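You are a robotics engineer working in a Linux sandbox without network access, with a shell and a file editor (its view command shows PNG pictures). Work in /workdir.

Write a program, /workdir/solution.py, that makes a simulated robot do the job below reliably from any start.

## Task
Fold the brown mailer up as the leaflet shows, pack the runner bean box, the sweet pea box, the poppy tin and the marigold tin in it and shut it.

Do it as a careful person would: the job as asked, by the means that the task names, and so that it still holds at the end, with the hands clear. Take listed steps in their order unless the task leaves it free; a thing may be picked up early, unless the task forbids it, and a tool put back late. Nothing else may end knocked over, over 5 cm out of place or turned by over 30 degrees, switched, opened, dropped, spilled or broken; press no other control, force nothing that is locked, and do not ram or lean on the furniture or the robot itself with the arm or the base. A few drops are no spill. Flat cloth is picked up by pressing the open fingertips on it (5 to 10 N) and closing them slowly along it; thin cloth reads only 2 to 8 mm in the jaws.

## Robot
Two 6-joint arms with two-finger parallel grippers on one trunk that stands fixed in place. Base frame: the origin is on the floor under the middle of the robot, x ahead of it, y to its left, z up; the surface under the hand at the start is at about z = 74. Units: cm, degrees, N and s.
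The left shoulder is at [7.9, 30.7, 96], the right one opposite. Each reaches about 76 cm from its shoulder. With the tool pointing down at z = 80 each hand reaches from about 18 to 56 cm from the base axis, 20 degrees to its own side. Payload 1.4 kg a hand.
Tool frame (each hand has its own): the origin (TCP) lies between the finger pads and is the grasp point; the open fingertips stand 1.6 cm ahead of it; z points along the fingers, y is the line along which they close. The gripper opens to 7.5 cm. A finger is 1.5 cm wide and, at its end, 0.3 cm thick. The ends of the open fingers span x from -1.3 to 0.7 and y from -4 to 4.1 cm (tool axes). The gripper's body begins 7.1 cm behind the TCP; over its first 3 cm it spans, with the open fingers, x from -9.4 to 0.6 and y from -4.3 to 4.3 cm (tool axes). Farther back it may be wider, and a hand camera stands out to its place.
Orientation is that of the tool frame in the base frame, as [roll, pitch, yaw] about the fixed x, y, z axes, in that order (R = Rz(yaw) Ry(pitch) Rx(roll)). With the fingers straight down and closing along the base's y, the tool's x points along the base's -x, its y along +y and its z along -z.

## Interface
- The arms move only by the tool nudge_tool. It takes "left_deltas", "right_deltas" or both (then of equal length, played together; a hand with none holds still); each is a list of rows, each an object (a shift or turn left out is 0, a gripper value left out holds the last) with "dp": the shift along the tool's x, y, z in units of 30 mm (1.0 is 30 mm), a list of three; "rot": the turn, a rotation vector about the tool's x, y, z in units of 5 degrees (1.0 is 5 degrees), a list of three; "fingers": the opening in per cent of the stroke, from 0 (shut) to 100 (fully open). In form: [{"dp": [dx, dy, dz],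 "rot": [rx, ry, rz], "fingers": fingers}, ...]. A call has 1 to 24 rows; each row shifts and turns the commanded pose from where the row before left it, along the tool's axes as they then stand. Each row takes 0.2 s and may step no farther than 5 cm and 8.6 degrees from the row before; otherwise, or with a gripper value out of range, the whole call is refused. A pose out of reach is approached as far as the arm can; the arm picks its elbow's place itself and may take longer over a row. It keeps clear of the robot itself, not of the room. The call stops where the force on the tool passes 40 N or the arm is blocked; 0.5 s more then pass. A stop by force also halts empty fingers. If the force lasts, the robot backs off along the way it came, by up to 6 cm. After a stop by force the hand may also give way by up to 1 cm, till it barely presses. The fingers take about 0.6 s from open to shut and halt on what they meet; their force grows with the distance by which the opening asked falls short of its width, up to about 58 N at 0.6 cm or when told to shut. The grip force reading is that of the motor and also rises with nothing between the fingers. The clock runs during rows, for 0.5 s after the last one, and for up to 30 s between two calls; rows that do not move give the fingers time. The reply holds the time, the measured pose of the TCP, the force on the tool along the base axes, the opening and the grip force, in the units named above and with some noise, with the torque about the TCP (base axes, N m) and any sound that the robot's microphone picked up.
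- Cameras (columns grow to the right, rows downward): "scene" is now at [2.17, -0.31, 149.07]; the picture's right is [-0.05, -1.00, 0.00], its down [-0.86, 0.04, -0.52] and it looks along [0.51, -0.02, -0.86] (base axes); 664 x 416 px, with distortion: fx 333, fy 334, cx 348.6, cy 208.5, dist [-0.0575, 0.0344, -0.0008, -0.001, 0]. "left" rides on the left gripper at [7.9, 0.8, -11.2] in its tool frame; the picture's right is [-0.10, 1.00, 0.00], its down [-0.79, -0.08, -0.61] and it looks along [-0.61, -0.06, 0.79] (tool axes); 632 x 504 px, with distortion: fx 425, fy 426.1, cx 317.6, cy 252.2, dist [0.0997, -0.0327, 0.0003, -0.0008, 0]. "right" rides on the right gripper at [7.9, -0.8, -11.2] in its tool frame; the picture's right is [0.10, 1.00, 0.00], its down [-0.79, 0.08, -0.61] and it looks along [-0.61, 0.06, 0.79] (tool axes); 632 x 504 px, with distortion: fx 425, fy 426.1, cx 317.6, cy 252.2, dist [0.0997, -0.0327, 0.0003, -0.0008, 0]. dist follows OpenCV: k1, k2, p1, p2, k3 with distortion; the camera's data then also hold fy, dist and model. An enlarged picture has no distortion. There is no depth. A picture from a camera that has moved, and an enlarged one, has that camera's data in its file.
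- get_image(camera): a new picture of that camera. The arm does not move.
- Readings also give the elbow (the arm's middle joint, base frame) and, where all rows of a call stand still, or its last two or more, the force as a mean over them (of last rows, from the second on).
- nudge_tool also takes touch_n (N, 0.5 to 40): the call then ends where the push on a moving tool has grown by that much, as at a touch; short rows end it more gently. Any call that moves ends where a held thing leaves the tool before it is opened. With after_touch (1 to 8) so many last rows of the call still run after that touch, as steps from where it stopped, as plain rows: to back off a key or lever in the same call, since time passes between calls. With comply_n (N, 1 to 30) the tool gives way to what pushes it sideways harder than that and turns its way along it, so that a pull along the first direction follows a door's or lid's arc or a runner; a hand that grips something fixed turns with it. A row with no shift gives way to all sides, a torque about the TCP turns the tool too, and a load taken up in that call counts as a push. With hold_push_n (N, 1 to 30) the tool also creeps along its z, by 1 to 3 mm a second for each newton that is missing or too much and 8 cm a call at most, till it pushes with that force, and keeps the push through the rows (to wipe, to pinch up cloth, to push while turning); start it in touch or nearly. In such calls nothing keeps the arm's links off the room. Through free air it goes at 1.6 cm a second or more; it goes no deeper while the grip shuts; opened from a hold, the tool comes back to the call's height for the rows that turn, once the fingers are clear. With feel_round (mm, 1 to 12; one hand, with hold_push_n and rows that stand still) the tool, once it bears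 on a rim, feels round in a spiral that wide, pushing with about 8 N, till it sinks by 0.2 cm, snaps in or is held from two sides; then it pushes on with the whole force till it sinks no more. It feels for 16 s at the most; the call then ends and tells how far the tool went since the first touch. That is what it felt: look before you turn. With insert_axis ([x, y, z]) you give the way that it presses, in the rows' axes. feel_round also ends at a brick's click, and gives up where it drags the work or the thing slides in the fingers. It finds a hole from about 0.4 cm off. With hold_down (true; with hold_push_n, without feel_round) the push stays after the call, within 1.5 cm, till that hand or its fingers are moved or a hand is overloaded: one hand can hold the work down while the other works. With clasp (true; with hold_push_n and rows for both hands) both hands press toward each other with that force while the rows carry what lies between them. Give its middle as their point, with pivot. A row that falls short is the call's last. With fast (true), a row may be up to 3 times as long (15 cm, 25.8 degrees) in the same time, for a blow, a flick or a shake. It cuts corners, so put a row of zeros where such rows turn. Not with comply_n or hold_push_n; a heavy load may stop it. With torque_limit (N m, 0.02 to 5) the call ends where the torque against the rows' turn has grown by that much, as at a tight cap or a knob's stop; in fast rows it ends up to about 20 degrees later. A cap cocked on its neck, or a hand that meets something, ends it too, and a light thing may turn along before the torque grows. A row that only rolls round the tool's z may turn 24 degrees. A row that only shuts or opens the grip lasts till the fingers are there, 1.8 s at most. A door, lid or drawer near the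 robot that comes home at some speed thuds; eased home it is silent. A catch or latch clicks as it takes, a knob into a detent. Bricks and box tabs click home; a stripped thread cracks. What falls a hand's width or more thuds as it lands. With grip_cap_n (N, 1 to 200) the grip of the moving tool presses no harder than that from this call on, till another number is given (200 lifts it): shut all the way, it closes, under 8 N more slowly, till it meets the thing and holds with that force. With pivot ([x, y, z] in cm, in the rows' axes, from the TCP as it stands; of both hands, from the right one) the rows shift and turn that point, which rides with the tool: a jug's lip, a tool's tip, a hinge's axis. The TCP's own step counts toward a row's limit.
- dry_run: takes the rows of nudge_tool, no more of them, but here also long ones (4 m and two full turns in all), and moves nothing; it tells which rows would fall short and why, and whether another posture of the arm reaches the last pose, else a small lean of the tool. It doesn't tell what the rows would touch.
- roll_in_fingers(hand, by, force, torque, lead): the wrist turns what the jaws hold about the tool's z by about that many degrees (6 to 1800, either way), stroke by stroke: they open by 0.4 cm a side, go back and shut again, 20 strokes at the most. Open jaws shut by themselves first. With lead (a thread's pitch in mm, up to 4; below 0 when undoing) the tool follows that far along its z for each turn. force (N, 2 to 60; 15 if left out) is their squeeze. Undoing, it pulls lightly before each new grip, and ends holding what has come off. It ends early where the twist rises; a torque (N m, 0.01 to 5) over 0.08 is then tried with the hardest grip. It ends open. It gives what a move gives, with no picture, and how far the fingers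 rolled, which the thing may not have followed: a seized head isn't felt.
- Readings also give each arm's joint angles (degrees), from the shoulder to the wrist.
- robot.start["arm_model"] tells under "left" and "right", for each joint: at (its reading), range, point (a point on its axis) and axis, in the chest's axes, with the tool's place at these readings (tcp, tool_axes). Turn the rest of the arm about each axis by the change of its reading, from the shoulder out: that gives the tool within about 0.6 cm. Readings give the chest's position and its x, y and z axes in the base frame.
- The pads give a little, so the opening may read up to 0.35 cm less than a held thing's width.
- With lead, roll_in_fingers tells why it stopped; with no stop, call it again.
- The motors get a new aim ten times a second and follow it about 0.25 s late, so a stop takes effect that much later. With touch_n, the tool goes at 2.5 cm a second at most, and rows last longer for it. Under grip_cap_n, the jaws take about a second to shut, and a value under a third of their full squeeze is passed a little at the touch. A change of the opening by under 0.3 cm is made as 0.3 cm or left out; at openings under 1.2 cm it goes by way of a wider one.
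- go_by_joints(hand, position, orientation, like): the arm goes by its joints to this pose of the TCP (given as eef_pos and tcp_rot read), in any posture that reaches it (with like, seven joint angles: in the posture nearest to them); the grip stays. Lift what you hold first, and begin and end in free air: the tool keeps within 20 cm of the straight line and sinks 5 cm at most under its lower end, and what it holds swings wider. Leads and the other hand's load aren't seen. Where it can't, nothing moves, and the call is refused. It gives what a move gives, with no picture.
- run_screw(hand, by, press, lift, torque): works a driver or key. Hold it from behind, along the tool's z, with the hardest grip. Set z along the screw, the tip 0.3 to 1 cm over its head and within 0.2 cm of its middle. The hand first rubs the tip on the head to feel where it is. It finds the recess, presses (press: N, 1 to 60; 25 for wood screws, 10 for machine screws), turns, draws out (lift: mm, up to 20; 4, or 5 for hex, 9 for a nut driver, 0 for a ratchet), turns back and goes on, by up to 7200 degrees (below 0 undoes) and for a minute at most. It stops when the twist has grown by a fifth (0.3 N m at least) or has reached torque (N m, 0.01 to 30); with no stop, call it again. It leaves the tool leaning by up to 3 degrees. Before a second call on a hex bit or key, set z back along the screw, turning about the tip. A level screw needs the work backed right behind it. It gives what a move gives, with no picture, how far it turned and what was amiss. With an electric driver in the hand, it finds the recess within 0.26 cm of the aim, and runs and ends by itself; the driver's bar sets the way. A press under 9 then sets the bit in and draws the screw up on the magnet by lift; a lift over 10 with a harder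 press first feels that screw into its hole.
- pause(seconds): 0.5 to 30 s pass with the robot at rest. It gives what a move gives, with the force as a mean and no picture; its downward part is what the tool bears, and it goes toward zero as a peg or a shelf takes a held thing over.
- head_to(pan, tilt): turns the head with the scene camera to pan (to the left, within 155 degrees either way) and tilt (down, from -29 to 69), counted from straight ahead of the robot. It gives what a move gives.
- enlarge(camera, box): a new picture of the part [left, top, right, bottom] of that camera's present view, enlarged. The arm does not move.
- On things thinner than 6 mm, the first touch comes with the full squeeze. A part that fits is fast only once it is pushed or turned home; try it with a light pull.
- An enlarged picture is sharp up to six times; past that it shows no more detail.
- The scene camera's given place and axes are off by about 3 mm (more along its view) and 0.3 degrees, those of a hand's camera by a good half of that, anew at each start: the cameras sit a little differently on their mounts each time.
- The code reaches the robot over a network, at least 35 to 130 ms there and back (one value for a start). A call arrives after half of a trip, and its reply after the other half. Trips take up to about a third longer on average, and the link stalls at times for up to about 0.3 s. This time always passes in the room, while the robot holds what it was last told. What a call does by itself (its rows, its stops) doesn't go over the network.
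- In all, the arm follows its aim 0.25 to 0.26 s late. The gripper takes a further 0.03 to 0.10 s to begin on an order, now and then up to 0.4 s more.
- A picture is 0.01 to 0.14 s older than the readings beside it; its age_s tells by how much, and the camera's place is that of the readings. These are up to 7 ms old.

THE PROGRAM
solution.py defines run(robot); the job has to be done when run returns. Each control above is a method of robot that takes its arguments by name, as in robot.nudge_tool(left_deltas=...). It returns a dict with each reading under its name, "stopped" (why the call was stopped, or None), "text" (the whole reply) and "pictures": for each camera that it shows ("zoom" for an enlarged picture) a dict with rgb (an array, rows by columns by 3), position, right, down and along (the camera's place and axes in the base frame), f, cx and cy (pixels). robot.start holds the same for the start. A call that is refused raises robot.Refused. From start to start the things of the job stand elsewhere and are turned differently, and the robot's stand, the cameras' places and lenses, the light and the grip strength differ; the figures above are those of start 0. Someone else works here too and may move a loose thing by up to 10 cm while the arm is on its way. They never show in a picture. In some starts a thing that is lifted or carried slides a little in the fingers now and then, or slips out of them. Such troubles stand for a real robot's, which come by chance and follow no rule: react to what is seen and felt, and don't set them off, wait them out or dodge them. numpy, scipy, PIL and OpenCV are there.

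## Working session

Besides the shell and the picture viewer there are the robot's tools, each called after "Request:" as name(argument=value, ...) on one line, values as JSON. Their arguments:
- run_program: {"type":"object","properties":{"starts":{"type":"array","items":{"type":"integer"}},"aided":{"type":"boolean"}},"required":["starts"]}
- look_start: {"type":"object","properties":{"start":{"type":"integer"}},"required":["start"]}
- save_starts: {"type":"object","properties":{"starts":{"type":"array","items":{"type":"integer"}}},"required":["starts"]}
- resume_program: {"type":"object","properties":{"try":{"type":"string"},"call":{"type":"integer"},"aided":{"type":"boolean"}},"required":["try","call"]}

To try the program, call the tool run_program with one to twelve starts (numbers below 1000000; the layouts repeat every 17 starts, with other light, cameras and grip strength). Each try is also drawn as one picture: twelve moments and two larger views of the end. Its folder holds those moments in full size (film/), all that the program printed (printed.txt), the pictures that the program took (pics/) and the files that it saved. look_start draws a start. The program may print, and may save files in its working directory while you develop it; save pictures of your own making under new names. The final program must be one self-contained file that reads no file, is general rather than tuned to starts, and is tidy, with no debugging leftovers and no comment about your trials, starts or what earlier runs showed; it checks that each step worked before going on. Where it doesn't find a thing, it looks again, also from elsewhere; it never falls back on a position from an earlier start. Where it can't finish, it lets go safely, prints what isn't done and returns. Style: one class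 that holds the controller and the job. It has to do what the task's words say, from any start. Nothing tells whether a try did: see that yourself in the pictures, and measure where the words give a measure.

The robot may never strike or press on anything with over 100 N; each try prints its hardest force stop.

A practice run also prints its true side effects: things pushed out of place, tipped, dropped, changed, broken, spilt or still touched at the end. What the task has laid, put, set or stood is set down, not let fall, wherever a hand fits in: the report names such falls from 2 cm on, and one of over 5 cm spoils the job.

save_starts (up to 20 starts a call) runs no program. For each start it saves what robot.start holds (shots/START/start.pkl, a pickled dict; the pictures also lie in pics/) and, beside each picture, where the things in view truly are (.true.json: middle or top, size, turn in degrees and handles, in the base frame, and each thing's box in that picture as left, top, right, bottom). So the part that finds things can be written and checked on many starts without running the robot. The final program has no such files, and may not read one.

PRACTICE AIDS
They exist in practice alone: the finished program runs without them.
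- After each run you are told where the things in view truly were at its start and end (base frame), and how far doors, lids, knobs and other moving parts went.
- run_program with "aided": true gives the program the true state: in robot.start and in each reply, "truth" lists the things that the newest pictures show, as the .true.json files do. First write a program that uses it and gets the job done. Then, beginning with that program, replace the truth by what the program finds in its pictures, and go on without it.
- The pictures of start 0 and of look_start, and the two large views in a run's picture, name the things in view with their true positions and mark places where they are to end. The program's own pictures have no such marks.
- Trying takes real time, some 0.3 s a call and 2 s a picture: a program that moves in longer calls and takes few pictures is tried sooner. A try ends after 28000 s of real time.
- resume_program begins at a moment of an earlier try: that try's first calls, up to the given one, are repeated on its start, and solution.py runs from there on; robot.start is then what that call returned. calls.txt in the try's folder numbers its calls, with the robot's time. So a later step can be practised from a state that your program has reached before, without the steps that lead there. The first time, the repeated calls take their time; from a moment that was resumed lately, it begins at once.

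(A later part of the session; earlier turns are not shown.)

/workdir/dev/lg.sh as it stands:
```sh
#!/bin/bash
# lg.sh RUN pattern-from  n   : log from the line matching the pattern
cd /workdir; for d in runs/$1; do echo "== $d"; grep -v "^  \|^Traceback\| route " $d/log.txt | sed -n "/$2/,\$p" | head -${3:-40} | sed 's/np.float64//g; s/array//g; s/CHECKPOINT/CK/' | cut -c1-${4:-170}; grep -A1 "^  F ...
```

```bash
cd /workdir && cat src/e_slide.py src/f_fold.py
```

```text
    # ----- Sliding the flat blank into place -----

    def room_for(self, origin, axes):
        """How far the flat blank, lying so, is from the leaflet, the packs and the table's edge."""
        outline = origin + along_edges(OUTLINE, 1.0)[0] @ axes[:, :2].T
        return min(-depth_in(self.leaflet, outline).max(), self.off_packs(outline),
                   depth_in(self.top, origin + axes @ HUB) - 7)

    def sideways_place(self):
        """Where the hub is to be while the lid points to one side."""
        x = min(max(39, self.top[:, 0].min() + 14.5), self.leaflet[:, 0].min() - 24.5)
        return vec(x, self.middle, TABLE)

    def out_of_place(self, origin, axes):
        return (np.linalg.norm(origin + axes @ HUB - self.sideways_place())
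                + abs(wrap(turn_of(axes)[2], 180)) / 5)

    def in_notches(self, notches, origin, axes, out=0.0):
        """Each hand's waypoint on the table, in its notch or so far out of it."""
        across = axes @ unit(notches[0][0] - notches[1][0])
        points = {}
        for hand, (place, way) in zip(HANDS, notches):
            foot = origin + axes @ (place + out * way)
            if across[1] < 0.3 or depth_in(self.top, foot) < 1.5:
                return None
            for lean in (0, 15, -15, 28, -28, 40):
                tool = turn(across, -lean) @ frame(-Z, np.cross(Z, across))
                corner = tool @ (0.75 * np.sign(lean), 0, 0)
                if self.reach(hand, foot - corner, tool) is not None:
                    points[hand] = Waypoint(foot - corner, tool, 0, 3 * SIDE[hand] * across - 4 * Z)
                    break
            else:
                return None
        return points

    def plan_slide(self, shunned):
        """The pair of notches, and the poses on the way, that bring the blank nearest its place."""
        hub, yaw = self.origin + self.axes @ HUB, turn_of(self.axes)[2]
        room = min(self.room_for(self.origin, self.axes) - 0.2, 1.5)
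        pairs = [(k, (a, b)) for k, (a, b) in enumerate(permutations(NOTCHES, 2))
                 if min(a[1] @ unit(a[0] - b[0]), b[1] @ unit(b[0] - a[0])) > 0.68
                 and np.linalg.norm(a[0] - b[0]) > 20 and self.in_notches((a, b), self.origin, self.axes, 2.2)]
        plans = []
        for spin, ahead in product((wrap(-yaw), wrap(180 - yaw), 0), (0, -5, 5)):
            poses = []
            for part in np.linspace(0, 1, 9):
                axes = turn(Z, yaw + part * spin)
                origin = hub + part * (self.sideways_place() + ahead * X - hub) - axes @ HUB
                if abs(spin) > 125 or self.room_for(origin, axes) < room:
                    break
                poses.append((origin, axes))
            for k, notches in pairs:
                way, lean = [], 0
                for pose in poses:
                    if not (points := self.in_notches(notches, *pose)):
                        break
                    way.append(points)
                    lean = max(lean, *(1 + point.axes[2, 2] for point in points.values()))
                    plans.append((self.out_of_place(*pose) + 8 * lean + 5 * shunned.count(k), k, notches, way[:]))
        return min((plan for plan in plans if len(plan[3]) > 1), key=lambda plan: plan[0], default=None)

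    def place_blank(self):
        """Slide the blank between two fingertips until it lies in front with the lid to one side."""
        shunned = []
        for slides in range(9):
            before = self.out_of_place(self.origin, self.axes)
            if before < 3.5 + 0.35 * slides and self.room_for(self.origin, self.axes) > 0.7:
                return
            if not (plan := self.plan_slide(shunned)):
                break
            cost, k, notches, way = plan
            self.log("slide %.1f -> %.1f" % (before, cost), [n[0][:2] for n in notches], len(way),
                     [round(np.degrees(np.arccos(-p.axes[2, 2].clip(-1, 1)))) for w in (way[0], way[-1]) for p in w.values()])
            start = self.in_notches(notches, self.origin, self.axes, 2.2)
            if self.move({hand: self.way_to(hand, point.tip + 7 * Z, point.axes, 0)
                          + [(point.tip + Z, None), point._replace(push=-4 * Z)] for hand, point in start.items()}):
                self.move({hand: [points[hand] for points in way] for hand in HANDS}, step=1.3, swing=5)
            self.move({hand: [(self.aim[hand].tip + 1.5 * Z, None)] for hand in HANDS}, step=0.5)
            self.park()
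            self.find_blank()
            if self.out_of_place(self.origin, self.axes) > before - 2:
                shunned.append(k)
        raise Unfinished("the flat mailer could not be slid into place")
    # ----- Folding -----

    def tool(self, toward_u, toward_v, camera_side=(0, -1)):
        """Tool axes with the fingers down, but tilted by these angles toward +u and +v."""
        slope = np.tan(np.radians([toward_u, toward_v]))
        return self.axes @ frame(np.r_[slope, -1], vec(*camera_side, 0))

    def on(self, panel, u, v, angles, axes=None, opening=None, press=0.0, shove=0.0, off=0.4):
        """A waypoint on a panel's outer face, at the place that is (u, v) in the flat blank.

        The panel is pressed the way that it folds, and shoved toward its crease.
        """
        rotation, shift = folded({**self.angles, **angles})[panel]
        push = rotation @ np.r_[-shove * vec(*PANELS[panel].way), press]
        return Waypoint(self.at(*(rotation @ vec(u, v, -off) + shift)), axes, opening, self.axes @ push)

    @staticmethod
    def by_pad(point, outward):
        """The same waypoint for the pad of one open finger: the one on the outward side."""
        across = point.axes[:, 1] * np.sign(point.axes[:, 1] @ outward)
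        return point._replace(tip=point.tip - across * point.opening / 2)

    def pinning(self, u, v, axes, force):
        """Waypoints that come down on flat card and pin it to the table."""
        return [(self.at(u, v, 1.6), axes, 0), (self.at(u, v, 0.5), axes, 0, -force * Z)]

    def lift_edge(self, hand, edge, angles, shove):
        """Swing flat card up by the friction of a pad on its edge; anew and harder if it slips off."""
        for shove in shove + np.arange(4):
            self.go({hand: [edge(5, 1.2), edge(0, 1, -3)]})
            self.go({hand: [edge(0, 0, -4, shove), edge(0, 0, -2, shove), edge(0, 0, -2, shove)]}, step=1)
            self.go({hand: [edge(a, 0, min(a / 4, 2.5), shove) for a in angles]}, step=1)
            give = self.tip(hand, self.command[hand])[0] - self.aim[hand].tip
            part = self.lag(hand) @ give / (give @ give)
            self.st("lift %d lag %.2f of %.1f" % (shove, part, np.linalg.norm(give)), hand)
            if part < 0.55:
                return self.go({hand: [edge(0.7 * angles[-1], shove=0.4 * shove), edge(0.45 * angles[-1], 0.3),
                                       edge(0.45 * angles[-1], 3)]}, step=1.5)
            self.go({hand: [edge(angles[-1], 2)]})
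        raise Unfinished("the card slipped off the finger")

    def raise_walls(self):
        """With the lid to one side: crease the front and back walls so that they stay up."""
        rear, fore = HANDS if self.axes[1, 1] > 0 else HANDS[::-1]
        near = -np.sign(self.axes[0, 0])
        u, outward = 3 * near * (1 if self.origin[0] > 35.5 else -1), -self.axes[:, 1]

        def lean(angle):
            return frame(vec(0, -near * sin(angle), -cos(angle)), -X)

        def swung(angle, radius):
            return self.at(u, 5.65 + radius * cos(angle), radius * sin(angle))

        def edge(angle, beyond=0.0, lift=0.0, shove=0.0):
            push = self.axes @ turn(X, -angle) @ vec(0, shove, lift)
            return self.by_pad(Waypoint(swung(180 - angle, 17.1 + beyond), self.tool(0, 5, (near, 0)), 7.5, push), outward)

        # A little fold in the back crease leaves both ends of the blank off the table.
        self.go({rear: self.way_to(rear, self.at(u, 7.5, 8), lean(-50), 0) + self.pinning(u, 7.5, lean(-50), 18),
                 fore: self.way_to(fore, *edge(25, 3)[:3])})
        self.lift_edge(fore, edge, (3, 8, 16, 26, 35), 12)
        self.st("rocked")
        # The shut fingers slide under the front wall and fold it over.
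        self.go({fore: [(self.at(u, -16, 7), lean(8), 0), (self.at(u, -15, 3), lean(54)), (self.at(u, -13.5, 0.6), None)]})
        self.go({fore: [(self.at(u, -9.3, 0.6), None)]}, step=2)
        self.go({rear: [(self.at(u, 7.5, 0.5), None), (self.at(u, 7, 3), lean(-34)), (self.at(u, 0, 3), None)]})
        self.go({rear: [(self.at(u, 0, 0.5), None, 0, -18 * Z)]}, step=1)
        self.go({fore: [self.on("front", u, -10.15, {"front": a}, lean(54 + a / 12), press=6.5)
                        for a in (15, 30, 50, 70, 90, 110, 125, 138)]}, step=1.5)
        self.go({fore: [self.on("front", u, -10.15, {"front": 139}, press=9, shove=5)]})
        self.st("front over", fore)
        # The folded front wall pins the mailer while the other hand goes round behind the lid.
        self.go({rear: [(self.at(u, 0.3, 0.5), None), (self.at(u, 4, 6), None), (self.at(u, 30, 8), None),
                        (self.at(u, 30.5, 3), lean(-56)), (self.at(u, 29.5, 0.6), None)]})
        self.go({rear: [(self.at(u, 25.6, 0.6), None)]
                 + [(swung(a, radius), lean(-tilt)) for a, radius, tilt in (
                     (10, 20, 58), (20, 19.8, 64), (30, 19.5, 68), (40, 18.5, 68), (50, 16, 68),
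                     (58, 12.5, 66), (66, 9, 62), (75, 6, 58))]
                 + [self.on("back", u, 11.4, {"back": a}, lean(-56), press=5.5) for a in (100, 120, 132, 142)]}, step=2)
        self.st("back over", rear)
        press = 10
        for _ in range(8):
            self.go({fore: [self.on("front", u, -10.15, {"front": 145}, press=press, shove=5)],
                     rear: [self.on("back", u, 11.4, {"back": 146}, press=8)]}, step=1)
            self.reply = self.robot.pause(seconds=4.5)
            press = np.clip(press + 4 * (self.tip(fore)[0][2] - TABLE - 2.2), 4, 15)
        self.log("press", press)
        self.st("pressed", rear, fore)
        self.go({rear: [self.on("back", u, 11.4, {"back": a}, off=0.5) for a in (135, 110, 85, 55)]
                 + [(self.at(u, 17, 5), lean(-50))]}, step=1.5)
        self.st("back free", rear)
        self.go({fore: [self.on("front", u, -10.15, {"front": a}, lean(54 + a / 12), off=0.5)
                        for a in (135, 110, 80, 55)] + [(self.at(u, -14, 6), lean(40))]}, step=2)
        self.st("walls")

    def carry_plans(self, origin, yaw):
        """Ways to take the mailer by its front wall toward a pose; the farthest going first."""
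        spin = wrap(yaw - turn_of(self.axes)[2])
        wall, _ = folded(self.angles)["front"]
        card, plans = KDTree(self.card_points()), []
        for hand, u, side, lean in product(HANDS, (-6, -3, 3, 6), (1, -1), (-25, 0, 25)):
            if (self.chain[hand]["point"][0] - self.origin) @ self.axes[:, 1] > -5:
                continue
            axes = self.axes @ wall @ turn(Z, lean) @ frame(Y, side * X)
            tip = self.on("front", u, -8.6, {}, off=0).tip
            way, angles = [], self.reach(hand, tip - 3 * axes[:, 2], axes)
            for part in np.linspace(0, 1, 9):
                swing, place = turn(Z, part * spin), self.origin + part * (origin - self.origin)
                pose = place + swing @ (tip - self.origin), swing @ axes
                if angles is None or (angles := self.reach(hand, *pose, angles)) is None:
                    break
                centres, radii = (balls[-9:] for balls in self.arm_balls(hand, angles, 0))
                if np.min(card.query(self.origin + (centres - place) @ swing)[0] - radii) < 1.2:
                    break
                way.append(Waypoint(*pose))
            across = (way[0].tip[1] * SIDE[hand] if way else 0)
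            plans.append((len(way) - 0.02 * (abs(u) + abs(lean) / 5 + across), hand, way))
        return sorted(plans, key=lambda plan: -plan[0])

    def carry(self, origin, yaw):
        _, hand, way = self.carry_plans(origin, yaw)[0]
        first, last = way[0], way[-1]
        self.log("carry", hand, len(way))
        self.go({hand: self.way_to(hand, first.tip - 7 * first.axes[:, 2], first.axes, 4) + [first]})
        self.go({hand: [(None, None, 0)]}, grip_cap_n=20)
        self.go({hand: [(point.tip + 0.4 * Z, point.axes) for point in way] + [last]}, step=2, swing=5)
        self.go({hand: [(None, None, 3), (None, None, 3), (last.tip - 7 * last.axes[:, 2], None)]},
                grip_cap_n=200)
        self.park(hand)

    def facing_place(self):
        """Where the mailer is to stand while its front wall faces the robot."""
        x = min(max(40.3, self.top[:, 0].min() + 8), self.leaflet[:, 0].min() - 17.5)
        return vec(x, self.middle, TABLE)

    def pin_floor(self, hand, u, force=16):
        """Reach into the mailer and pin its floor."""
        axes = self.tool(-30 * SIDE[hand], 27)
        self.go({hand: self.way_to(hand, self.at(u, -0.7, 1.6) - 10 * axes[:, 2], axes, 0)
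                 + self.pinning(u, -0.7, axes, force)})

    def unpin(self, hand):
        tip, axes = self.aim[hand][:2]
        self.go({hand: [(tip, axes), (tip - 12 * axes[:, 2], axes)]})

    def fold_ears(self, hand):
        """Bend both ears of one side well past square, so that they stay turned in."""
        side = SIDE[hand]
        # The ear's angle, and how far the hand leans out and toward the robot there.
        leans = {"back": ([0, 60, 90, 145], [50, 45, 40, 25], [0, 15, 28, 38], [0, 0, 0, 0]),
                 "front": ([0, 60, 90, 145], [15, 30, 35, 38], [22, 16, 10, 0], [2.4, 0.9, 0.3, 0])}
        for ear, v, most in (("back", 7.8, 157), ("front", -7.8, 144)):
            name, (stages, out, back, aside) = f"{hand} {ear} ear", leans[ear]

            def behind(angle, press=0.0, u=13.8):
                axes = self.tool(-side * np.interp(angle, stages, out), np.interp(angle, stages, back),
                                 (side * np.interp(angle, stages, aside), -1))
                return self.on(name, side * u, v, {name: angle}, axes, 0, press)

            first = behind(-22, u=19) if ear == "back" else behind(-25)
            self.go({hand: self.way_to(hand, first.tip + 8 * Z, first.axes, 0) + [first, behind(-25)]})
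            self.go({hand: [behind(a, min(a / 10, 2.3)) for a in (0, 25, 50, 75, 100, 120, 140, most)]}, step=1.5)
            self.robot.pause(seconds=12)
            self.st(name, hand)
            self.go({hand: [behind(a) for a in (135, 115, 95, 65)]}, step=1)
            self.go({hand: [(self.at(side * 16, np.sign(v) * 3, 7), None)]})
            self.st("free")

    def square_walls(self, hand):
        """Nudge the back and front walls upright, from where folding the ears has left them."""
        side = SIDE[hand]

        def back(angle, press=0.0, u=8.3):
            return self.on("back", side * u, 9.4, {"back": angle}, self.tool(-62 * side, -6), 0, press, off=0.9)

        def front(angle, press=0.0):
            return self.on("front", side * 4, -9.6, {"front": angle}, self.tool(-25 * side, 25, (side, -1)), 0, press)

        self.go({hand: self.way_to(hand, self.at(side * 19, 3, 7), back(0).axes, 0) + [back(50, u=16), back(50)]})
        self.go({hand: [back(70), back(92, 3.5)]}, step=1)
        self.st("back square", hand)
        self.go({hand: [back(90), back(70)]}, step=0.5)
        self.go({hand: [back(65, u=16), (self.at(side * 17, -4, 9), front(0).axes), (front(45).tip + 7 * Z, None),
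                        front(45)]})
        self.go({hand: [front(70), front(91, 2)]}, step=1)
        self.st("front square", hand)
        self.go({hand: [front(70)]}, step=0.6)
        self.go({hand: [(front(55).tip + 8 * Z, None)]})
        self.st("square")

    def on_inner(self, hand, outer, bend, u, *more, **named):
        """A waypoint on a side's inner wall, with the outer wall up and the two bent so far."""
        angles = {f"{hand} outer": outer, f"{hand} top": bend / 2, f"{hand} inner": bend / 2}
        return self.on(f"{hand} inner", SIDE[hand] * u, 0, angles, *more, **named)

    def curl_side(self, hand):
        """Bend a side's flat strip up a little, so that its end stays off the table."""
        side = SIDE[hand]

        def edge(bend, beyond=0.0, lift=0.0, shove=0.0):
            point = self.on_inner(hand, 0, bend, 22.1 + beyond, self.tool(-12 * side, 3), 2.8, lift, shove, off=0.14)
            return self.by_pad(point, side * self.axes[:, 0])

        self.go({hand: self.way_to(hand, *edge(50, 4)[:3])})
        self.lift_edge(hand, edge, (5, 12, 25, 40, 54, 66), 8)
        self.st("let go", hand)

    def roll_side(self, hand):
        side = SIDE[hand]
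        inward = -side * self.axes[:, 0]

        def behind(outer, bend, lean, opening, press=0.0, u=19.8, off=0.2):
            return self.by_pad(self.on_inner(hand, outer, bend, u, self.tool(-side * lean, 22),
                                             opening, press, off=off), inward)

        low = self.tool(-side * 48, 10)
        self.go({hand: [(self.at(side * 25, 0, 6), None), (self.at(side * 25, 0, 6), low, 0),
                        (self.at(side * 24, 0, 0.7), low)]})
        self.go({hand: [(self.at(side * 20.1, 0, 0.7), low)]}, step=2)
        self.go({hand: [behind(0, 35, 48, 0, 1), behind(15, 35, 45, 1.5, 2), behind(40, 35, 38, 5, 2),
                        behind(65, 35, 33, 7.5, 2), behind(90, 35, 30, 7.5, 2)]}, step=0.8)
        self.st("up", hand)
        self.go({hand: [behind(90, 60, 30, 7.5, 4), behind(90, 90, 22, 7.5, 3.5, 20.3),
                        behind(90, 115, 14, 7, 3.5, 20.6)]}, step=1)
        self.st("over", hand)
        upright = self.tool(0, 22)
        for gap, w, down in ((4.6, 2.8, 2), (3.2, 1.6, 4), (2.3, 1.1, 4)):
            self.go({hand: [(self.at(side * (10.2 - gap / 2), 0, w), upright, gap, 2 * inward - down * Z)]}, step=0.6)
            self.st("gap %.1f" % gap, hand)
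        pinch = Waypoint(self.at(side * 9.6, 0, 1.6), upright, 0, 2 * inward)
        self.clicks = 0
        for caps in ((200, 4, 10), (200, 3, 14), (200, 6, 8), (200, 10)):
            for cap in caps:
                self.go({hand: [pinch] * 3}, step=0.3, grip_cap_n=cap)
                self.sl("cap %d" % cap, hand)
            for down in (9, 14, 19):
                self.go({hand: [pinch._replace(push=pinch.push - down * Z)]})
                self.sl("  down %d" % down, hand)
                if self.clicks >= 2:
                    break
            if self.clicks >= 2:
                break
            self.go({hand: [pinch._replace(opening=1.5, tip=pinch.tip + 0.5 * Z)] * 2})
            self.sl("regrip", hand)
        self.go({hand: [pinch, pinch._replace(opening=3), pinch._replace(opening=3)]}, grip_cap_n=200)
        self.go({hand: [(self.at(side * 9.5, -3, 10), None)]})
        self.st("rolled")
```

```bash
cd /workdir && cat src/g_pack.py src/h_lid.py src/z_dev.py; cat dev/b.sh; cat dev/sim.py
```

```text
    # ----- Packing -----

    def spot_for(self, name):
        """How a pack is to lie in the mailer: on its own side, on top of what is there already."""
        kind = PACKS[name]
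        below = [pack for other, pack in self.packed.items() if PACKS[other].side == kind.side]
        foot = self.at(3.3 * kind.side, 0.3, CARD + sum(pack.size[2] for pack in below))
        return Pack(foot, self.axes @ turn(Z, 90), vec(*kind.size))

    def put_in(self, name):
        """Carry a pack from the table over the mailer's rim, and set it down inside."""
        grasp, heading = self.plan_grasp(name, self.packs[name], True)
        hand, spot = grasp.hand, self.spot_for(name)
        if self.take(name, grasp, heading):
            point = Waypoint(spot.foot + spot.axes @ grasp.tip, spot.axes @ grasp.axes)
            beside = self.at(18 * SIDE[hand], -1, 3.5)
            over = np.r_[point.tip[:2], TABLE + 8]
            del self.packs[name]
            self.move({hand: [(self.aim[hand].tip + 3.2 * Z, None)]}, step=1.5, carrying=True)
            self.set_down(grasp, self.way_to(hand, beside, point.axes) + [
                (np.r_[beside[:2], over[2]], None), (over, None), (point.tip + 1.5 * Z, None), point])
            self.move({hand: [(over, None)]}, step=1.5)
        self.move({hand: [(None, None, 7.5)] * 2}, grip_cap_n=200)
        self.draw_back(hand, 6)
        return spot

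    def pack(self):
        for name in PACKS:
            for _ in range(4):
                self.clear_table()
                spot = self.put_in(name)
                self.park()
                self.peek("packed")
                seen = self.fit_pack(self.scene([spot.foot], 12), name, spot.foot[2])
                self.log("in", name, self.miss, seen and (self.axes.T @ (seen.foot - spot.foot)).round(1),
                         self.axes.T @ (self.truth[name]["centre"] - spot.foot), self.truth[name]["yaw"], self.truth[name]["tilt"])
                if seen and np.linalg.norm(seen.foot - spot.foot) < 2:
                    self.packed[name] = seen
                    break
            else:
                raise Unfinished(f"the {name} could not be packed")

    # ----- Shutting -----

    def astride(self, hand, panel, u, v, angles, lean, opening, back=0.0):
        """A waypoint with a finger on each face of the flap or a wing, from its outer corner."""
        rotation, _ = folded({**self.angles, **angles})[panel]
        axes = self.axes @ rotation @ turn(Z, -SIDE[hand] * lean) @ frame(-Y, SIDE[hand] * X)
        point = self.on(panel, SIDE[hand] * u, v, angles, axes, opening, off=0)
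        return point._replace(tip=point.tip - back * axes[:, 2])

    def crease_flap(self):
        """One hand holds a side wall while the other bends the tuck flap in."""
        def flap(lid, angle, opening=0, back=0.0):
            return self.astride("right", "flap", 4, 24.3, {"lid": lid, "flap": angle}, 45, opening, back)

        lid, angle = self.angles["lid"], self.angles["flap"]
        axes = self.tool(0, 26)
        wall = self.at(-9.75, -1.5, 3)
        self.go({"left": self.way_to("left", wall + 6 * Z, axes, 3.5) + [(wall, axes)],
                 "right": self.way_to("right", *flap(lid, angle, 5, 6)[:3]) + [flap(lid, angle, 5)]})
        self.go({"left": [(None, None, 0)], "right": [(None, None, 0)]})
        self.st("gripped", *HANDS)
        self.go({"right": [flap(-a / 8, a) for a in range(15, 91, 15)]}, swing=6)
        self.st("twisted", *HANDS)
        self.robot.pause(seconds=14)
        self.go({"right": [flap(-4, 75), flap(0, 55), flap(0, 52, 3), flap(0, 52, 3, 8)],
                 "left": [(None, None, 0)] * 2 + [(None, None, 3.5), (wall + 6 * Z, axes)]}, swing=6)
        self.st("flap free")

    def crease_wings(self):
        """While one hand holds the lid by a wing, the other bends its wing in and pinches it flat."""
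        def wing(hand, angle, opening=0, back=0.0):
            return self.astride(hand, f"{hand} wing", 11.7, 17.5, {f"{hand} wing": angle}, 60, opening, back)

        def lid(hand, u, opening, push=0.0):
            point = self.astride(hand, "lid", u, 17, {}, 63, opening)
            ahead = self.axes @ folded(self.angles)["lid"][0][:, 2]
            return point._replace(tip=point.tip + max(opening / 2 - 0.6, 0.2) * ahead,
                                  push=-push * SIDE[hand] * self.axes[:, 0])

        self.go({hand: self.way_to(hand, *wing(hand, 0, 5, 4.5)[:3]) + [wing(hand, 0, 5), wing(hand, 0)]
                 for hand in HANDS})
        self.st("wings gripped", *HANDS)
        for hand in HANDS:
            self.go({hand: [wing(hand, angle) for angle in range(15, 121, 15)]}, swing=7.6)
            self.st("twisted", *HANDS)
            self.robot.pause(seconds=10)
            self.go({hand: [wing(hand, angle) for angle in (105, 90, 75, 62)]}, swing=7.6)
            self.go({hand: [wing(hand, 62, 3), wing(hand, 62, 3, 5), lid(hand, 14.5, 4.1), lid(hand, 12.5, 4.1)]})
            self.st("wing free", hand)
            self.go({hand: [lid(hand, *stage) for stage in (
                (10.2, 4.1, 2), (9, 4, 3), (7.5, 3.6, 4), (5.8, 2.8, 2), (5.6, 1.1), (5.6, 1.1))]}, step=0.8)
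            self.st("wing pinched %.2f" % self.gap(hand), *HANDS)
        self.robot.pause(seconds=12)
        self.go({hand: [lid(hand, u, 3.2) for u in (5.6, 9, 13)] for hand in HANDS}, step=1.5)
        self.st("wings done")

    def tuck(self):
        """One hand stands behind the back wall; the other swings the lid down by its flap."""
        ahead = self.axes[:, 1]

        def flap(lid, angle, press=0.0, opening=5.5, off=0.25):
            axes = self.tool(18, 30, (-1, 0))
            return self.by_pad(self.on("flap", 0, 25.9, {"lid": lid, "flap": angle}, axes, opening, press, off=off), -ahead)

        def top(lid, press, opening=7):
            axes = self.tool(18, 8, (-1, 0))
            return self.by_pad(self.on("lid", 0, 19.5, {"lid": lid}, axes, opening, press, off=0.3), ahead)

        def stop(push=0.0, u=0.5, v=6.7):
            return Waypoint(self.at(u, v, 2.5), self.tool(-58, -7), 0, -push * ahead)

        lid, angle = self.angles["lid"], self.angles["flap"]
        self.go({"right": self.way_to("right", stop(u=15, v=6).tip + 6 * Z, stop().axes, 0) + [stop(u=10, v=7.7), stop(v=7.7), stop()],
                 "left": self.way_to("left", *flap(lid, angle, off=4)[:3]) + [flap(lid, angle, off=1)]})
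        self.st("ready", *HANDS)
        for lid, angle, press, push in ((10, 62, 2, 0), (30, 72, 2.5, 0), (46, 80, 3.5, 1), (53, 98, 6, 3),
                                        (57, 114, 7, 5), (68, 112, 7, 5)):
            self.go({"left": [flap(lid, angle, press)], "right": [stop(push)]}, step=1.2)
            self.st("lid %d %d" % (lid, angle), *HANDS)
        self.go({"left": [flap(68, 110, 7, 3.3)]}, step=1)
        self.st("closed", *HANDS)
        self.go({"left": [top(71, 2, 4.5), top(73, 2)], "right": [stop()]}, step=1)
        self.st("taken", *HANDS)
        for force in (3, 8, 14, 20):
            self.go({"left": [top(90, force)]}, step=1)
            self.st("press %d" % force, "left")
        self.go({"left": [top(90, 0), top(50, 0)], "right": [stop(v=7.7), stop(u=10, v=7.7)]}, step=1.5)
        self.st("free")
    # ----- development only -----
    calls = 0
    clicks = 0
    astray = False
    shots = 0
    truth = None
    def log(self, *a):
        with open('log.txt', 'a') as f: print('[%.0f/%d]' % (self.reply['time'], getattr(self.robot, 'n', 0)), *a, file=f)
    def peek(self, tag):
        """record a zoom with the truth, then take the truth as the pose"""
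        import pickle
        self.scene(); prior = (self.origin, self.axes, dict(self.angles)); self.sync(); n = self.robot.n
        p = self.scene([self.at(0, 3, 5)], 22)
        for q in ((-14, 0, 3), (14, 0, 3), (0, 8, 12)): self.scene([self.at(*q)], 6)
        self.sync(); stale = [k for k, t in self.truth.items() if 'now' in t and t['when'] < n]
        m = self.truth['brown mailer']
        self.shots += 1
        pickle.dump(dict(pic=p, prior=prior, origin=self.origin, axes=self.axes, angles=self.angles, stale=stale, tilt=m['tilt'], tag=tag), open('look%02d_%s.pkl' % (self.shots, tag), 'wb'))
        self.log('PEEK', tag, '%.1f %.1f/%.0f' % (*self.origin[:2], m['yaw']), ' '.join('%s:%.0f' % (''.join(w[0] for w in k.split()) if ' ' in k else k, a) for k, a in self.angles.items() if abs(a) > 1.5), 'stale', len(stale), 'tilt %s' % m['tilt'] if m['tilt'] else '')
    def trace(self, deltas):
        self.note(self.reply)
        extra=[l[:110] for l in self.reply['text'].split('\n') if not l.startswith(('time','left_','right_','chest','head','left joints','right joints')) and 'as much as was asked' not in l and 'stops so far' not in l]
        if extra: self.log('!!', extra); open('stops.txt','a').write('call %d\n%s\n%s\n' % (self.robot.n, self.reply['text'], {h: (a.tip, a.axes[:,2], a.push) for h, a in self.aim.items()}))
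    def note(self, r):
        if self.truth is None: self.truth = {}
        for t in r.get('truth', []): self.truth[t['name'].replace('brown mailer ', '')] = dict(t, when=self.robot.n)
    def true_angles(self):
        return {''.join(w[0] for w in k.split()): round(t['now']) for k, t in self.truth.items() if 'now' in t and abs(t['now']) > 1.5 and t['when'] >= self.robot.n - 1}
    def show(self, tag, *hands):
        m = self.truth.get('brown mailer', {})
        self.log(tag, *['%s uvw %s lag %s' % (h[0], (self.axes.T @ (self.tip(h)[0] - self.origin)).round(1), (self.axes.T @ self.lag(h)).round(1)) for h in hands], str(self.true_angles()).replace("'", ''), self.where())
    angles = {}
    def st(self, tag, *hands):
        self.log(tag,str(self.true_angles()).replace("'",'').replace(': ',':').replace(', ',' '),*['%s(%.1f %.1f %.1f) F(%.0f %.0f %.0f)'%(h[0],*(self.axes.T@(self.tip(h)[0]-self.origin)),*(self.axes.T@self.reply[h+'_ft_force'])) for h in hands],self.where())
    def sl(self, tag, h):
        A=self.truth_angles(); self.log(tag,'gap %.2f grip %.0f'%(self.gap(h),self.reply[h+'_gripper_force']),'o%.1f t%.1f i%.1f f%.0f b%.0f'%tuple(A.get(k,-1) for k in (h+' outer',h+' top',h+' inner','front','back')),'(%.1f %.1f %.1f) Fz %.0f'%(*(self.axes.T@(self.tip(h)[0]-self.origin)),self.reply[h+'_ft_force'][2]),'CLICK'*self.clicks)
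    def sync(self):
        m=self.truth['brown mailer']; self.origin=vec(*m['centre'][:2],TABLE); self.axes=turn(Z,m['yaw']); self.angles=self.truth_angles()
    def truth_angles(self):
        N={'front wall':'front','back wall':'back','tuck flap':'flap'}
        return {N.get(k,k).replace('lid wing','wing').replace('wall top','top').replace(' wall',''):t['now'] for k,t in self.truth.items() if 'now' in t}
    def where(self):
        m = self.truth['brown mailer']; d = self.axes.T @ (m['centre'] - self.origin)
        return 'box %.1f %.1f %.1f/%.0f%s' % (*d, wrap(m['yaw'] - turn_of(self.axes)[2]), ' tilt %s' % m['tilt'] if m['tilt'] else '')
    def snap(self, name, where=(0, 3, 3), r=16):
        if isinstance(where, str):
            p = self.hand_view(where)
        else:
            p = self.scene([self.at(*where)], r)
        self.shots += 1; cv2.imwrite('s%02d_%s.png' % (self.shots, name), p['rgb'][:, :, ::-1]); return p
    def save(self, name):
        import pickle, os
        d = {k: v for k, v in self.__dict__.items() if k != 'robot'}; d['aim'] = {h: tuple(a) for h, a in self.aim.items()}; d['packs'] = {k: tuple(p) for k, p in self.packs.items()}; d['packed'] = {k: tuple(p) for k, p in self.packed.items()}
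        pickle.dump((d, self.robot.n), open(name + '.ck', 'wb')); self.log('CHECKPOINT', name, os.path.basename(os.getcwd()), 'call', self.robot.n)
    @classmethod
    def load(cls, robot, path):
        import pickle
        d, n = pickle.load(open('/workdir/runs/' + path + '.ck', 'rb')); j = cls.__new__(cls); j.__dict__.update(d); j.robot = Spy(robot, j); j.robot.n = n; j.shots = 0; j.aim = {h: Waypoint(*a) for h, a in j.aim.items()}; j.packs = {k: Pack(*p) for k, p in d.get('packs', {}).items()}; j.packed = {k: Pack(*p) for k, p in d.get('packed', {}).items()}; return j
    @classmethod
    def fresh(cls, robot):
        j = cls(robot); j.robot = Spy(robot, j); j.note(robot.start); return j

class Spy:
    def __init__(s, r, j): s.r = r; s.n = 0; s.j = j; s.start = r.start; s.Refused = r.Refused
    def __getattr__(s, k):
        def f(**kw):
            out = getattr(s.r, k)(**kw); s.n += 1; s.j.note(out); return out
        return f
np.set_printoptions(precision=2, suppress=True, linewidth=220)
#!/bin/bash
cd /workdir; cat src/[a-y]_*.py src/z_dev.py "$@" > solution.py; python3 -m py_compile solution.py
"""offline clearance checker"""
exec(open('/workdir/dev/lib.py').read())
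from scipy.spatial import cKDTree, ConvexHull
def finger_pts(g):
    P=[]
    for z in np.arange(1.6,-7.1,-.4):
        x0=np.interp(-z,[-1.6,1,4,5,8],[-.8,-3,-6,-8.8,-8.8]); t=np.interp(-z,[-1.6,1,3,5,8],[.27,.85,1.5,2.4,2.4])
        for x in np.linspace(x0,.6,int((.6-x0)/.5)+2):
            for y in (0,t):
                P+= [(x,g/2+y,z),(x,-g/2-y,z)]
    return np.array(P)
def boxpts(lo,hi,d=.7):
    A=[np.linspace(a,b,int((b-a)/d)+2) for a,b in zip(lo,hi)]; G=np.stack(np.meshgrid(*A),-1).reshape(-1,3)
    return G[np.any((G==lo)|(G==hi),axis=1)]
BODY=np.vstack([boxpts(vec(-9.4,-4.3,-9.5),vec(.6,4.3,-7.1)),[(-4.4+2.9*cos(a),2.9*sin(a),z) for a in range(0,360,20) for z in np.arange(-17,-9,.8)],boxpts(vec(-9,-1.6,-11.5),vec(-7,1.6,-9))])
CAM=np.vstack([boxpts(vec(7.1,-2,-13.9),vec(10.3,2,-10.7)),boxpts(vec(-1.5,-.6,-13),vec(7.5,.6,-12))])
def capsule(a,b,r):
    d=unit(b-a); e=unit(np.cross(d,vec(.3,.5,.8))); f=np.cross(d,e)
    return np.array([a+(b-a)*t+r*(e*cos(k)+f*sin(k)) for t in np.linspace(0,1,int(np.linalg.norm(b-a)/1.5)+2) for k in range(0,360,30)])
def hand_parts(j,h,w,g,guess=None):
    tcp=w[0]-w[1]@TIP; q,m=j.inverse(h,tcp,w[1],guess); _,_,pts,ax=j.forward(h,q)
    W=tcp+w[1]@vec(-4.4,0,-16.6); a5=unit(pts[4]-W)
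    parts={'finger':tcp+finger_pts(g)@w[1].T,'body':tcp+BODY@w[1].T,'cam':tcp+CAM@w[1].T,
      'wrist':np.vstack([capsule(W+a5*3,W+a5*9,3.3),capsule(pts[3],W,3.3)]),'fore':capsule(pts[2],pts[3],4)}
    return parts,q,m
def panel_dist(j,angles,P):
    out={}; L=(P-j.origin)@j.axes
    for n,(R,t) in folded(angles).items():
        p=(L-t)@R; C=PANELS[n].corners; a=C; b=np.roll(C,-1,0); e=b-a
        rel=p[:,None,:2]-a; s=np.clip((rel*e).sum(-1)/(e*e).sum(-1),0,1); d=np.linalg.norm(rel-s[...,None]*e,axis=-1).min(1)
        ins=(e[:,0]*rel[...,1]-e[:,1]*rel[...,0]>=0).all(1); d[ins]=0
        dist=np.hypot(d,p[:,2]).min()-.14
        near=ins&(np.abs(p[:,2])<3)
        if dist<.2 and near.any() and p[near,2].min()<0<p[near,2].max(): dist=-min(-p[near,2].min(),p[near,2].max())-.14
        out[n]=dist
    return out
def short(n): return ''.join(w[0] for w in n.split()) if ' ' in n else n
def check(j,ways,angles,tag='',lim=1.0,quiet=False):
    """ways: {hand:(tip,R,gap)}"""
    msg=[]; allp={}
    for h,w in ways.items():
        parts,q,m=hand_parts(j,h,w,w[2] or 0); allp[h]=np.vstack(list(parts.values()))
        s='%s q%s m%.0f'%(h[0],q.round().astype(int),m)
        for k,P in parts.items():
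            s+=''.join(' %s/%s %.1f'%(k,short(n),d) for n,d in panel_dist(j,angles,P).items() if d<lim)
            if k!='finger' and P[:,2].min()<TABLE+lim: s+=' %s/table %.1f'%(k,P[:,2].min()-TABLE)
            dp=np.hypot(np.maximum(P[:,0]-15.4,0),np.maximum(np.abs(P[:,2]-85)-5.5,0)).min()
            if dp<2.5: s+=' %s/plate %.1f'%(k,dp)
        msg.append(s)
    if len(allp)==2: msg.append('hands %.1f'%cKDTree(allp['left']).query(allp['right'])[0].min())
    if not quiet: print(tag,' | '.join(msg))
def draw(j,ways,angles,eye=(-1,-.6,.6),s=11,size=520):
    a=-unit(vec(*eye)); r=unit(np.cross(a,Z+1e-3*X)); d=np.cross(a,r); c=j.at(0,0,8); items=[]
    im=np.full((size,size,3),255,np.uint8); px=lambda P:(np.c_[(P-c)@r,(P-c)@d]*s+size/2).astype(np.int32)
    for n,(R,t) in folded(angles).items():
        P=j.origin+(PANELS[n].corners@R[:,:2].T+t)@j.axes.T; sh=.55+.45*abs((j.axes@R[:,2])@unit(vec(-.4,.3,.8)))
        items.append(((P.mean(0)-c)@a+(50 if P[:,2].max()<74.5 else 0),px(P),(int(110*sh),int(170*sh),int(215*sh))))
    for h,w in ways.items():
        parts,q,m=hand_parts(j,h,w,w[2] or 0); y=(parts['finger']-w[0])@w[1][:,1]; n=len(y)
        for P in (parts['finger'][0::2],parts['finger'][1::2],parts['body'][:len(boxpts(vec(-9.4,-4.3,-9.5),vec(.6,4.3,-7.1)))],parts['body'][-200:],parts['cam'][:120],parts['cam'][-60:],parts['wrist'],parts['fore']):
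            items.append(((P.mean(0)-c)@a,cv2.convexHull(px(P))[:,0],(150,110,110) if h=='left' else (110,150,110)))
    for _,p,col in sorted(items,key=lambda i:-i[0]):
        o=im.copy(); cv2.fillPoly(o,[p],col); im=cv2.addWeighted(o,.8,im,.2,0); cv2.polylines(im,[p],True,(0,0,0),1)
    return im
def sheet(ims,cols=3):
    while len(ims)%cols: ims.append(ims[0]*0)
    cv2.imwrite('/workdir/pics/a.png',np.vstack([np.hstack(ims[i:i+cols]) for i in range(0,len(ims),cols)]))
def job(x,y,yaw):
    j=MailerJob(Fake(start(0))); j.origin=vec(x,y,TABLE); j.axes=turn(Z,yaw); return j
def audit(j,fn,ignore=(),lim=.6,skip=()):
    """run fn with moves only checked: prints worst clearance per go call"""
    import types,inspect
    class R:
        def __getattr__(s,k): return lambda **kw: j.reply
    j.robot=R(); j.st=lambda *a,**k:None; j.snap=j.st; j.log=j.st; j.save=j.st
    Q={}; seen={}
    def move(ways,step=4.0,swing=8.0,**o):
        line=[f.lineno for f in inspect.stack() if f.function not in('move','go')][0]
        rows=j.rows_through(ways,max(step,2.5),swing); worst={}
        def note(k,v,i):
            if k not in worst or v<worst[k][0]: worst[k]=(v,i)
        n=len(next(iter(rows.values())))
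        for i in range(n):
            P={}
            for h in HANDS:
                if h in rows:
                    r=rows[h][i]; j.aim[h]=r if r.opening is not None else r._replace(opening=j.aim[h].opening)
                    (tcp,ax),q=j.order_for(h,r.tip,r.axes,np.zeros(3),Q.get(h,vec(0,40,90,30,90,0))); Q[h]=q; j.command[h]=(tcp,ax)
                r=j.aim[h]; ax=j.command[h][1]
                parts,q,m=hand_parts(j,h,(r.tip,ax),r.opening or 0,Q.get(h)); P[h]=np.vstack(list(parts.values()))
                if h not in rows: continue
                if m<5: note(h[0]+' margin',m,i)
                if q[2]<45: note(h[0]+' elbow',q[2],i)
                for k,p in parts.items():
                    for nme,d in panel_dist(j,j.angles,p).items():
                        if d<lim and not(k=='finger' and any(g in nme for g in ignore)) and not any(g in nme for g in skip): note('%s %s/%s'%(h[0],k,short(nme)),d,i)
                    if p[:,2].min()<TABLE+(lim if k!='finger' else -.2): note('%s %s/table'%(h[0],k),p[:,2].min()-TABLE,i)
                    dp=np.hypot(np.maximum(p[:,0]-15.4,0),np.maximum(np.abs(p[:,2]-85)-5.5,0)).min()
                    if dp<3: note('%s %s/plate'%(h[0],k),dp,i)
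            d=cKDTree(P['left']).query(P['right'],distance_upper_bound=4)[0].min()
            if d<2.5: note('hands',d,i)
        worst={k:v for k,v in worst.items() if v[0]<seen.get(k,99)-.3}; seen.update({k:v[0] for k,v in worst.items()})
        if worst: print('  >',src.split('\n')[line-1].strip()[:45],'|',', '.join('%s %.1f@%d/%d'%(k,v,i+1,n) for k,(v,i) in worst.items()))
        return True
    j.move=move; j.joints=lambda h,pose=None: j.inverse(h,*(pose or j.command[h]),Q.get(h))[0]
    for h in HANDS:
        if j.aim[h].opening is None: j.aim[h]=j.aim[h]._replace(opening=0)
    fn()
def layout(s):
    """job with the true layout of a start"""
    import json
    st_=start(s); j=MailerJob(Fake(st_)); p=st_['pictures']['scene']
    T={t['name']:t for t in json.load(open(glob.glob(f'/workdir/shots/{s}/pics/*scene*.true.json')[0]))['things']}
    lf={0:77,1:78,2:68,3:67.5,4:67.5,5:74,6:78,7:73,8:73,9:68,10:67,11:83,12:62,13:57.5,14:73,15:67.5,16:72}
    x0=[27,28,18,9.5,18,24,28,23,23,18,17,33,12,8,23,18,22][s]; y0=[-62,-47,-67,-56,-52,-52,-62,-66,-63,-61,-52,-67,-51,-52,-68,-52,-52][s]
    rect=lambda a,b,c,d: np.array([(a,c),(b,c),(b,d),(a,d)],float)
    j.top=rect(max(x0,18.5),x0+70,y0,y0+119); j.leaflet=rect(x0+50,x0+67,y0+35,y0+84); j.middle=(y0+59.5)/2
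    for k in PACKS:
        if k in T: j.packs[k]=Pack(vec(*T[k]['centre'][:2],TABLE),turn(Z,T[k]['yaw']),vec(*PACKS[k].size))
    if s==11: j.packs['runner bean box']=Pack(vec(73.7,17.8,TABLE),turn(Z,-89),vec(8.5,5.2,2))
    m=T['brown mailer']; j.origin=vec(*m['centre'][:2],TABLE); j.axes=turn(Z,m['yaw']); return j
```

```bash
cd /workdir && dev/lg.sh '073_start13' placed 30 200; cat runs/073_start13/stops.txt | cut -c1-260 | grep -v "joint\|chest\|head" | tail -30
```

```text
== runs/073_start13
[138/103] placed [32.36  9.56 74.  ] -173.68310869138423 box -0.2 -0.0 0.2/-0
[138/103] CK A 073_start13 call 103
[154/108] lift 12 lag 0.05 of 6.1 {bw:28 low:3 fw:12} l(-2.9 -4.2 9.7) F(-2 -11 4) box -0.3 0.8 2.9/-0 tilt 28
[156/109] rocked {bw:6} box -0.2 0.1 0.7/-0 tilt 6
[169/115] front over {bw:6 fw:135} l(-3.2 -3.5 1.9) F(0 -3 10) box -0.2 0.2 0.1/-0
[179/117] back over {bw:35 fw:85} r(-2.3 3.2 3.7) F(5 17 11) box 0.2 -0.2 3.5/-2 tilt 29
[227/133] press 4.0
[227/133] pressed {bw:42 fw:85} r(-2.0 3.4 2.7) F(5 17 10) l(-3.2 -4.3 0.3) F(0 -7 3) box 0.4 -0.3 3.2/-4 tilt 23
[231/134] back free {bw:23 fw:80} r(-2.9 16.9 4.6) F(-3 -0 -3) box 0.2 0.5 2.0/-2 tilt 11
[233/135] walls {bw:23 fw:80} box 0.9 1.7 1.6/-4 tilt 14
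[236/141] PEEK walls 31.9 7.7/-176 back:23 front:80 stale 9 tilt 19
[236/141] CK walls 073_start13 call 141
[236/141] carry left 8
[255/152] PEEK carried 32.1 4.8/177 back:18 front:80 stale 9 tilt 19
[255/152] carry left 8
[274/163] PEEK carried 31.9 2.9/172 back:18 front:80 stale 10 tilt 18
[274/163] carry left 8
[294/174] PEEK carried 31.4 0.8/166 back:18 front:80 stale 9 tilt 18
[294/174] carry left 8
[314/185] PEEK carried 30.6 -4.8/154 back:17 front:80 stale 7 tilt 17
[314/185] CK B 073_start13 call 185
[331/189] !! ["right hand out of reach, approached as far as the arm can: row 3 (row 3: the arm would meet the robot's body; "]
<run_path>.Unfinished: a move was cut short
line 1559, in chain;line 1548, in ears;line 1222, in fold_ears;line 419, in go;
call 189
time: 331.2
left_eef_pos: [33.46, -4.7, 75.66]
left_tcp_rot: [-152.7, 22.5, 72.4]
left_ft_force: [-0.1, 0.3, 17.5]
left_moment: [0.05, 0.14, -0.01]
left_finger_gap: 0.0
left_gripper_force: 42.7
left_elbow: [25.31, 10.5, 103.1]
right_eef_pos: [12.76, -2.66, 104.26]
right_tcp_rot: [173.3, 27.7, 176.2]
right_ft_force: [2.5, -3.4, -0.2]
right_moment: [0.28, 0.14, 0.43]
right_finger_gap: 0.0
right_gripper_force: 42.8
right_elbow: [6.0, -29.8, 122.29]
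right hand out of reach, approached as far as the arm can: row 3 (row 3: the arm would meet the robot's body; short by 2.1 cm and 3.0 degrees)
{'left': (array([32.7 , -5.05, 74.5 ]), array([-0.59, -0.16, -0.79]), array([  0.,   0., -16.])), 'right': (array([10.38, -4.79, 74.51]), array([ 0.69, -0.34, -0.64]), array([0., 0., 0.]))}
```

```bash
cd /workdir && dev/lg.sh '073_start11' 'CK ears\|CHECKPOINT ears' 70 150; dev/lg.sh '073_start7' 'CHECKPOINT ears' 30 200
```

```text
== runs/073_start11
[469/232] CK ears 073_start11 call 232
[482/236] back square {rbe:93 bw:92 rfe:97 lbe:92 fw:78 lfe:100} r(8.2 6.7 3.7) F(2 11 -3) box 0.0 0.0 0.1/0
[489/239] front square {rbe:93 bw:85 rfe:97 lbe:92 fw:91 lfe:100} r(4.0 -5.9 4.4) F(1 -3 0) box 0.0 0.0 0.1/0
[491/241] square {rbe:93 bw:85 rfe:97 lbe:92 fw:85 lfe:99} box 0.0 0.0 0.1/0
[500/245] lift 8 lag -0.16 of 2.6 {rbe:93 riw:39 rwt:14 bw:85 rfe:97 lbe:92 fw:85 lfe:99} r(18.3 -0.4 5.0) F(7 3 5) box 0.0 0.0 0.1/0
[502/246] let go {rbe:93 riw:15 bw:85 rfe:97 lbe:92 fw:85 lfe:99} r(22.9 -0.4 4.4) F(-1 0 -1) box 0.0 0.0 0.1/0
[509/249] up {rbe:97 riw:29 rwt:11 row:91 bw:85 rfe:97 lbe:92 fw:85 lfe:99} r(11.5 -0.5 7.2) F(3 4 -0) box 0.0 0.0 0.1/0
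[512/250] over {rbe:93 riw:37 rwt:85 row:91 bw:85 rfe:97 lbe:92 fw:85 lfe:99} r(10.0 -0.4 3.8) F(1 -1 2) box 0.0 0.0 0.1/0
[513/251] gap 4.6 {rbe:92 riw:39 rwt:93 row:90 bw:85 rfe:94 lbe:92 fw:85 lfe:99} r(7.8 -0.5 3.0) F(3 -3 2) box 0.0 0.0 0.1/0
[515/252] gap 3.2 {rbe:92 riw:59 rwt:94 row:90 bw:85 rfe:92 lbe:92 fw:85 lfe:99} r(8.5 -0.4 1.9) F(2 -1 5) box 0.0 0.0 0.1/0
[516/253] gap 2.3 {rbe:93 riw:85 rwt:80 row:91 bw:85 rfe:93 lbe:92 fw:85 lfe:99} r(9.1 -0.4 1.8) F(7 -7 17) box 0.0 0.0 0.1/0
[517/254] cap 200 gap 0.84 grip 59 o90.3 t68.9 i111.2 f85 b85 (9.6 -0.4 1.5) Fz -1 
[518/255] cap 4 gap 0.92 grip 8 o90.3 t68.9 i111.1 f85 b85 (9.6 -0.4 1.5) Fz -2 
[520/256] cap 10 gap 0.92 grip 8 o90.3 t68.9 i111.1 f85 b85 (9.6 -0.4 1.5) Fz -1 
[521/257]   down 9 gap 0.92 grip 8 o90.3 t75.8 i104.4 f85 b85 (9.7 -0.4 1.4) Fz 8 
[522/258] !! ['heard: click, click']
[522/258]   down 14 gap 0.92 grip 8 o90.3 t79.7 i100.7 f85 b85 (9.8 -0.5 1.3) Fz 11 CLICKCLICK
[525/260] rolled {rbe:90 riw:100 rwt:79 row:90 bw:88 rfe:90 lbe:92 fw:88 lfe:99} box 0.0 0.0 0.1/0
[532/267] PEEK side1 40.7 -3.6/-90 rbe:90 ri:100 rt:79 ro:90 back:88 rfe:90 lbe:92 front:88 lfe:99 stale 8 
[532/267] CK side1 073_start11 call 267
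[548/273] lift 8 lag -0.12 of 2.4 {riw:100 rwt:79 row:90 bw:88 rfe:90 fw:87 lwt:15 liw:37 lfe:99} l(-18.2 -0.3 4.9) F(-6 1 4) box 0.0 0.0 0.1/0
[550/274] let go {rbe:90 riw:100 rwt:79 row:90 bw:88 rfe:90 fw:87 lwt:2 liw:14 lfe:99} l(-22.6 0.1 4.6) F(1 0 0) box 0.0 0.0 0.1/0
[558/277] up {riw:100 rwt:79 row:90 bw:88 rfe:90 lbe:92 fw:87 low:90 lwt:11 liw:26 lfe:99} l(-11.5 -0.4 7.5) F(-3 -2 -0) box 0.0 0.0 0.1/0
[560/278] over {riw:100 bw:88 rfe:90 lbe:92 fw:87 low:90 lwt:89 liw:34 lfe:98} l(-10.1 -0.4 3.6) F(-1 0 3) box 0.0 0.0 0.1/0
[562/279] gap 4.6 {riw:100 row:90 bw:88 rfe:90 lbe:90 fw:87 low:90 lwt:99 liw:31 lfe:90} l(-7.7 -0.4 3.0) F(-8 -3 3) box 0.0 0.0 0.1/0
[563/280] gap 3.2 {riw:100 row:90 bw:88 rfe:90 lbe:90 fw:87 low:90 lwt:99 liw:54 lfe:90} l(-8.5 -0.3 2.0) F(-2 -2 5) box 0.0 0.0 0.1/0
[564/281] !! ['stopped in row 2 (left hand): the held thing left the tool; the commanded pose is now the measured one']
[567/282] gap 2.3 {riw:100 row:90 bw:88 rfe:90 lbe:90 fw:88 low:90 lwt:80 liw:86 lfe:90} l(-9.0 -0.4 0.8) F(-2 1 3) box -0.2 0.0 0.1/0
[568/283] !! ['stopped in row 2 (right hand): the force on the tool passed its limit at 40 N (the readings are from after the']
<run_path>.Unfinished: a move was cut short
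line 1559, in chain;line 1552, in side2;line 1295, in roll_side;line 419, in go;
== runs/073_start7
[442/231] CK ears 073_start7 call 231
[455/235] back square {rbe:91 rfe:95 fw:75 bw:92 lfe:101 lbe:96} r(8.3 6.7 3.7) F(0 6 -1) box 0.0 0.0 0.1/0
[462/238] front square {rbe:91 rfe:95 fw:88 bw:85 lfe:101 lbe:96} r(4.3 -6.1 4.1) F(-2 -3 0) box 0.0 0.0 0.1/0
[464/240] square {rbe:91 rfe:95 fw:84 bw:85 lfe:101 lbe:96} box 0.0 0.0 0.1/0
[473/244] lift 8 lag -0.05 of 2.6 {rbe:91 rfe:95 riw:36 rwt:15 fw:84 bw:85 lfe:101 lbe:96} r(18.0 -0.2 4.9) F(6 0 4) box 0.0 0.0 0.1/0
[475/245] let go {rbe:91 rfe:95 riw:14 rwt:2 fw:84 bw:85 lfe:101 lbe:96} r(22.8 -0.3 4.2) F(-1 -2 -0) box 0.0 0.0 0.1/0
[479/247] !! ['stopped in row 2 (right hand): the force on the tool passed its limit at 40 N (the readings are from after the']
<run_path>.Unfinished: a move was cut short
line 1559, in chain;line 1550, in side1;line 1280, in roll_side;line 419, in go;
```

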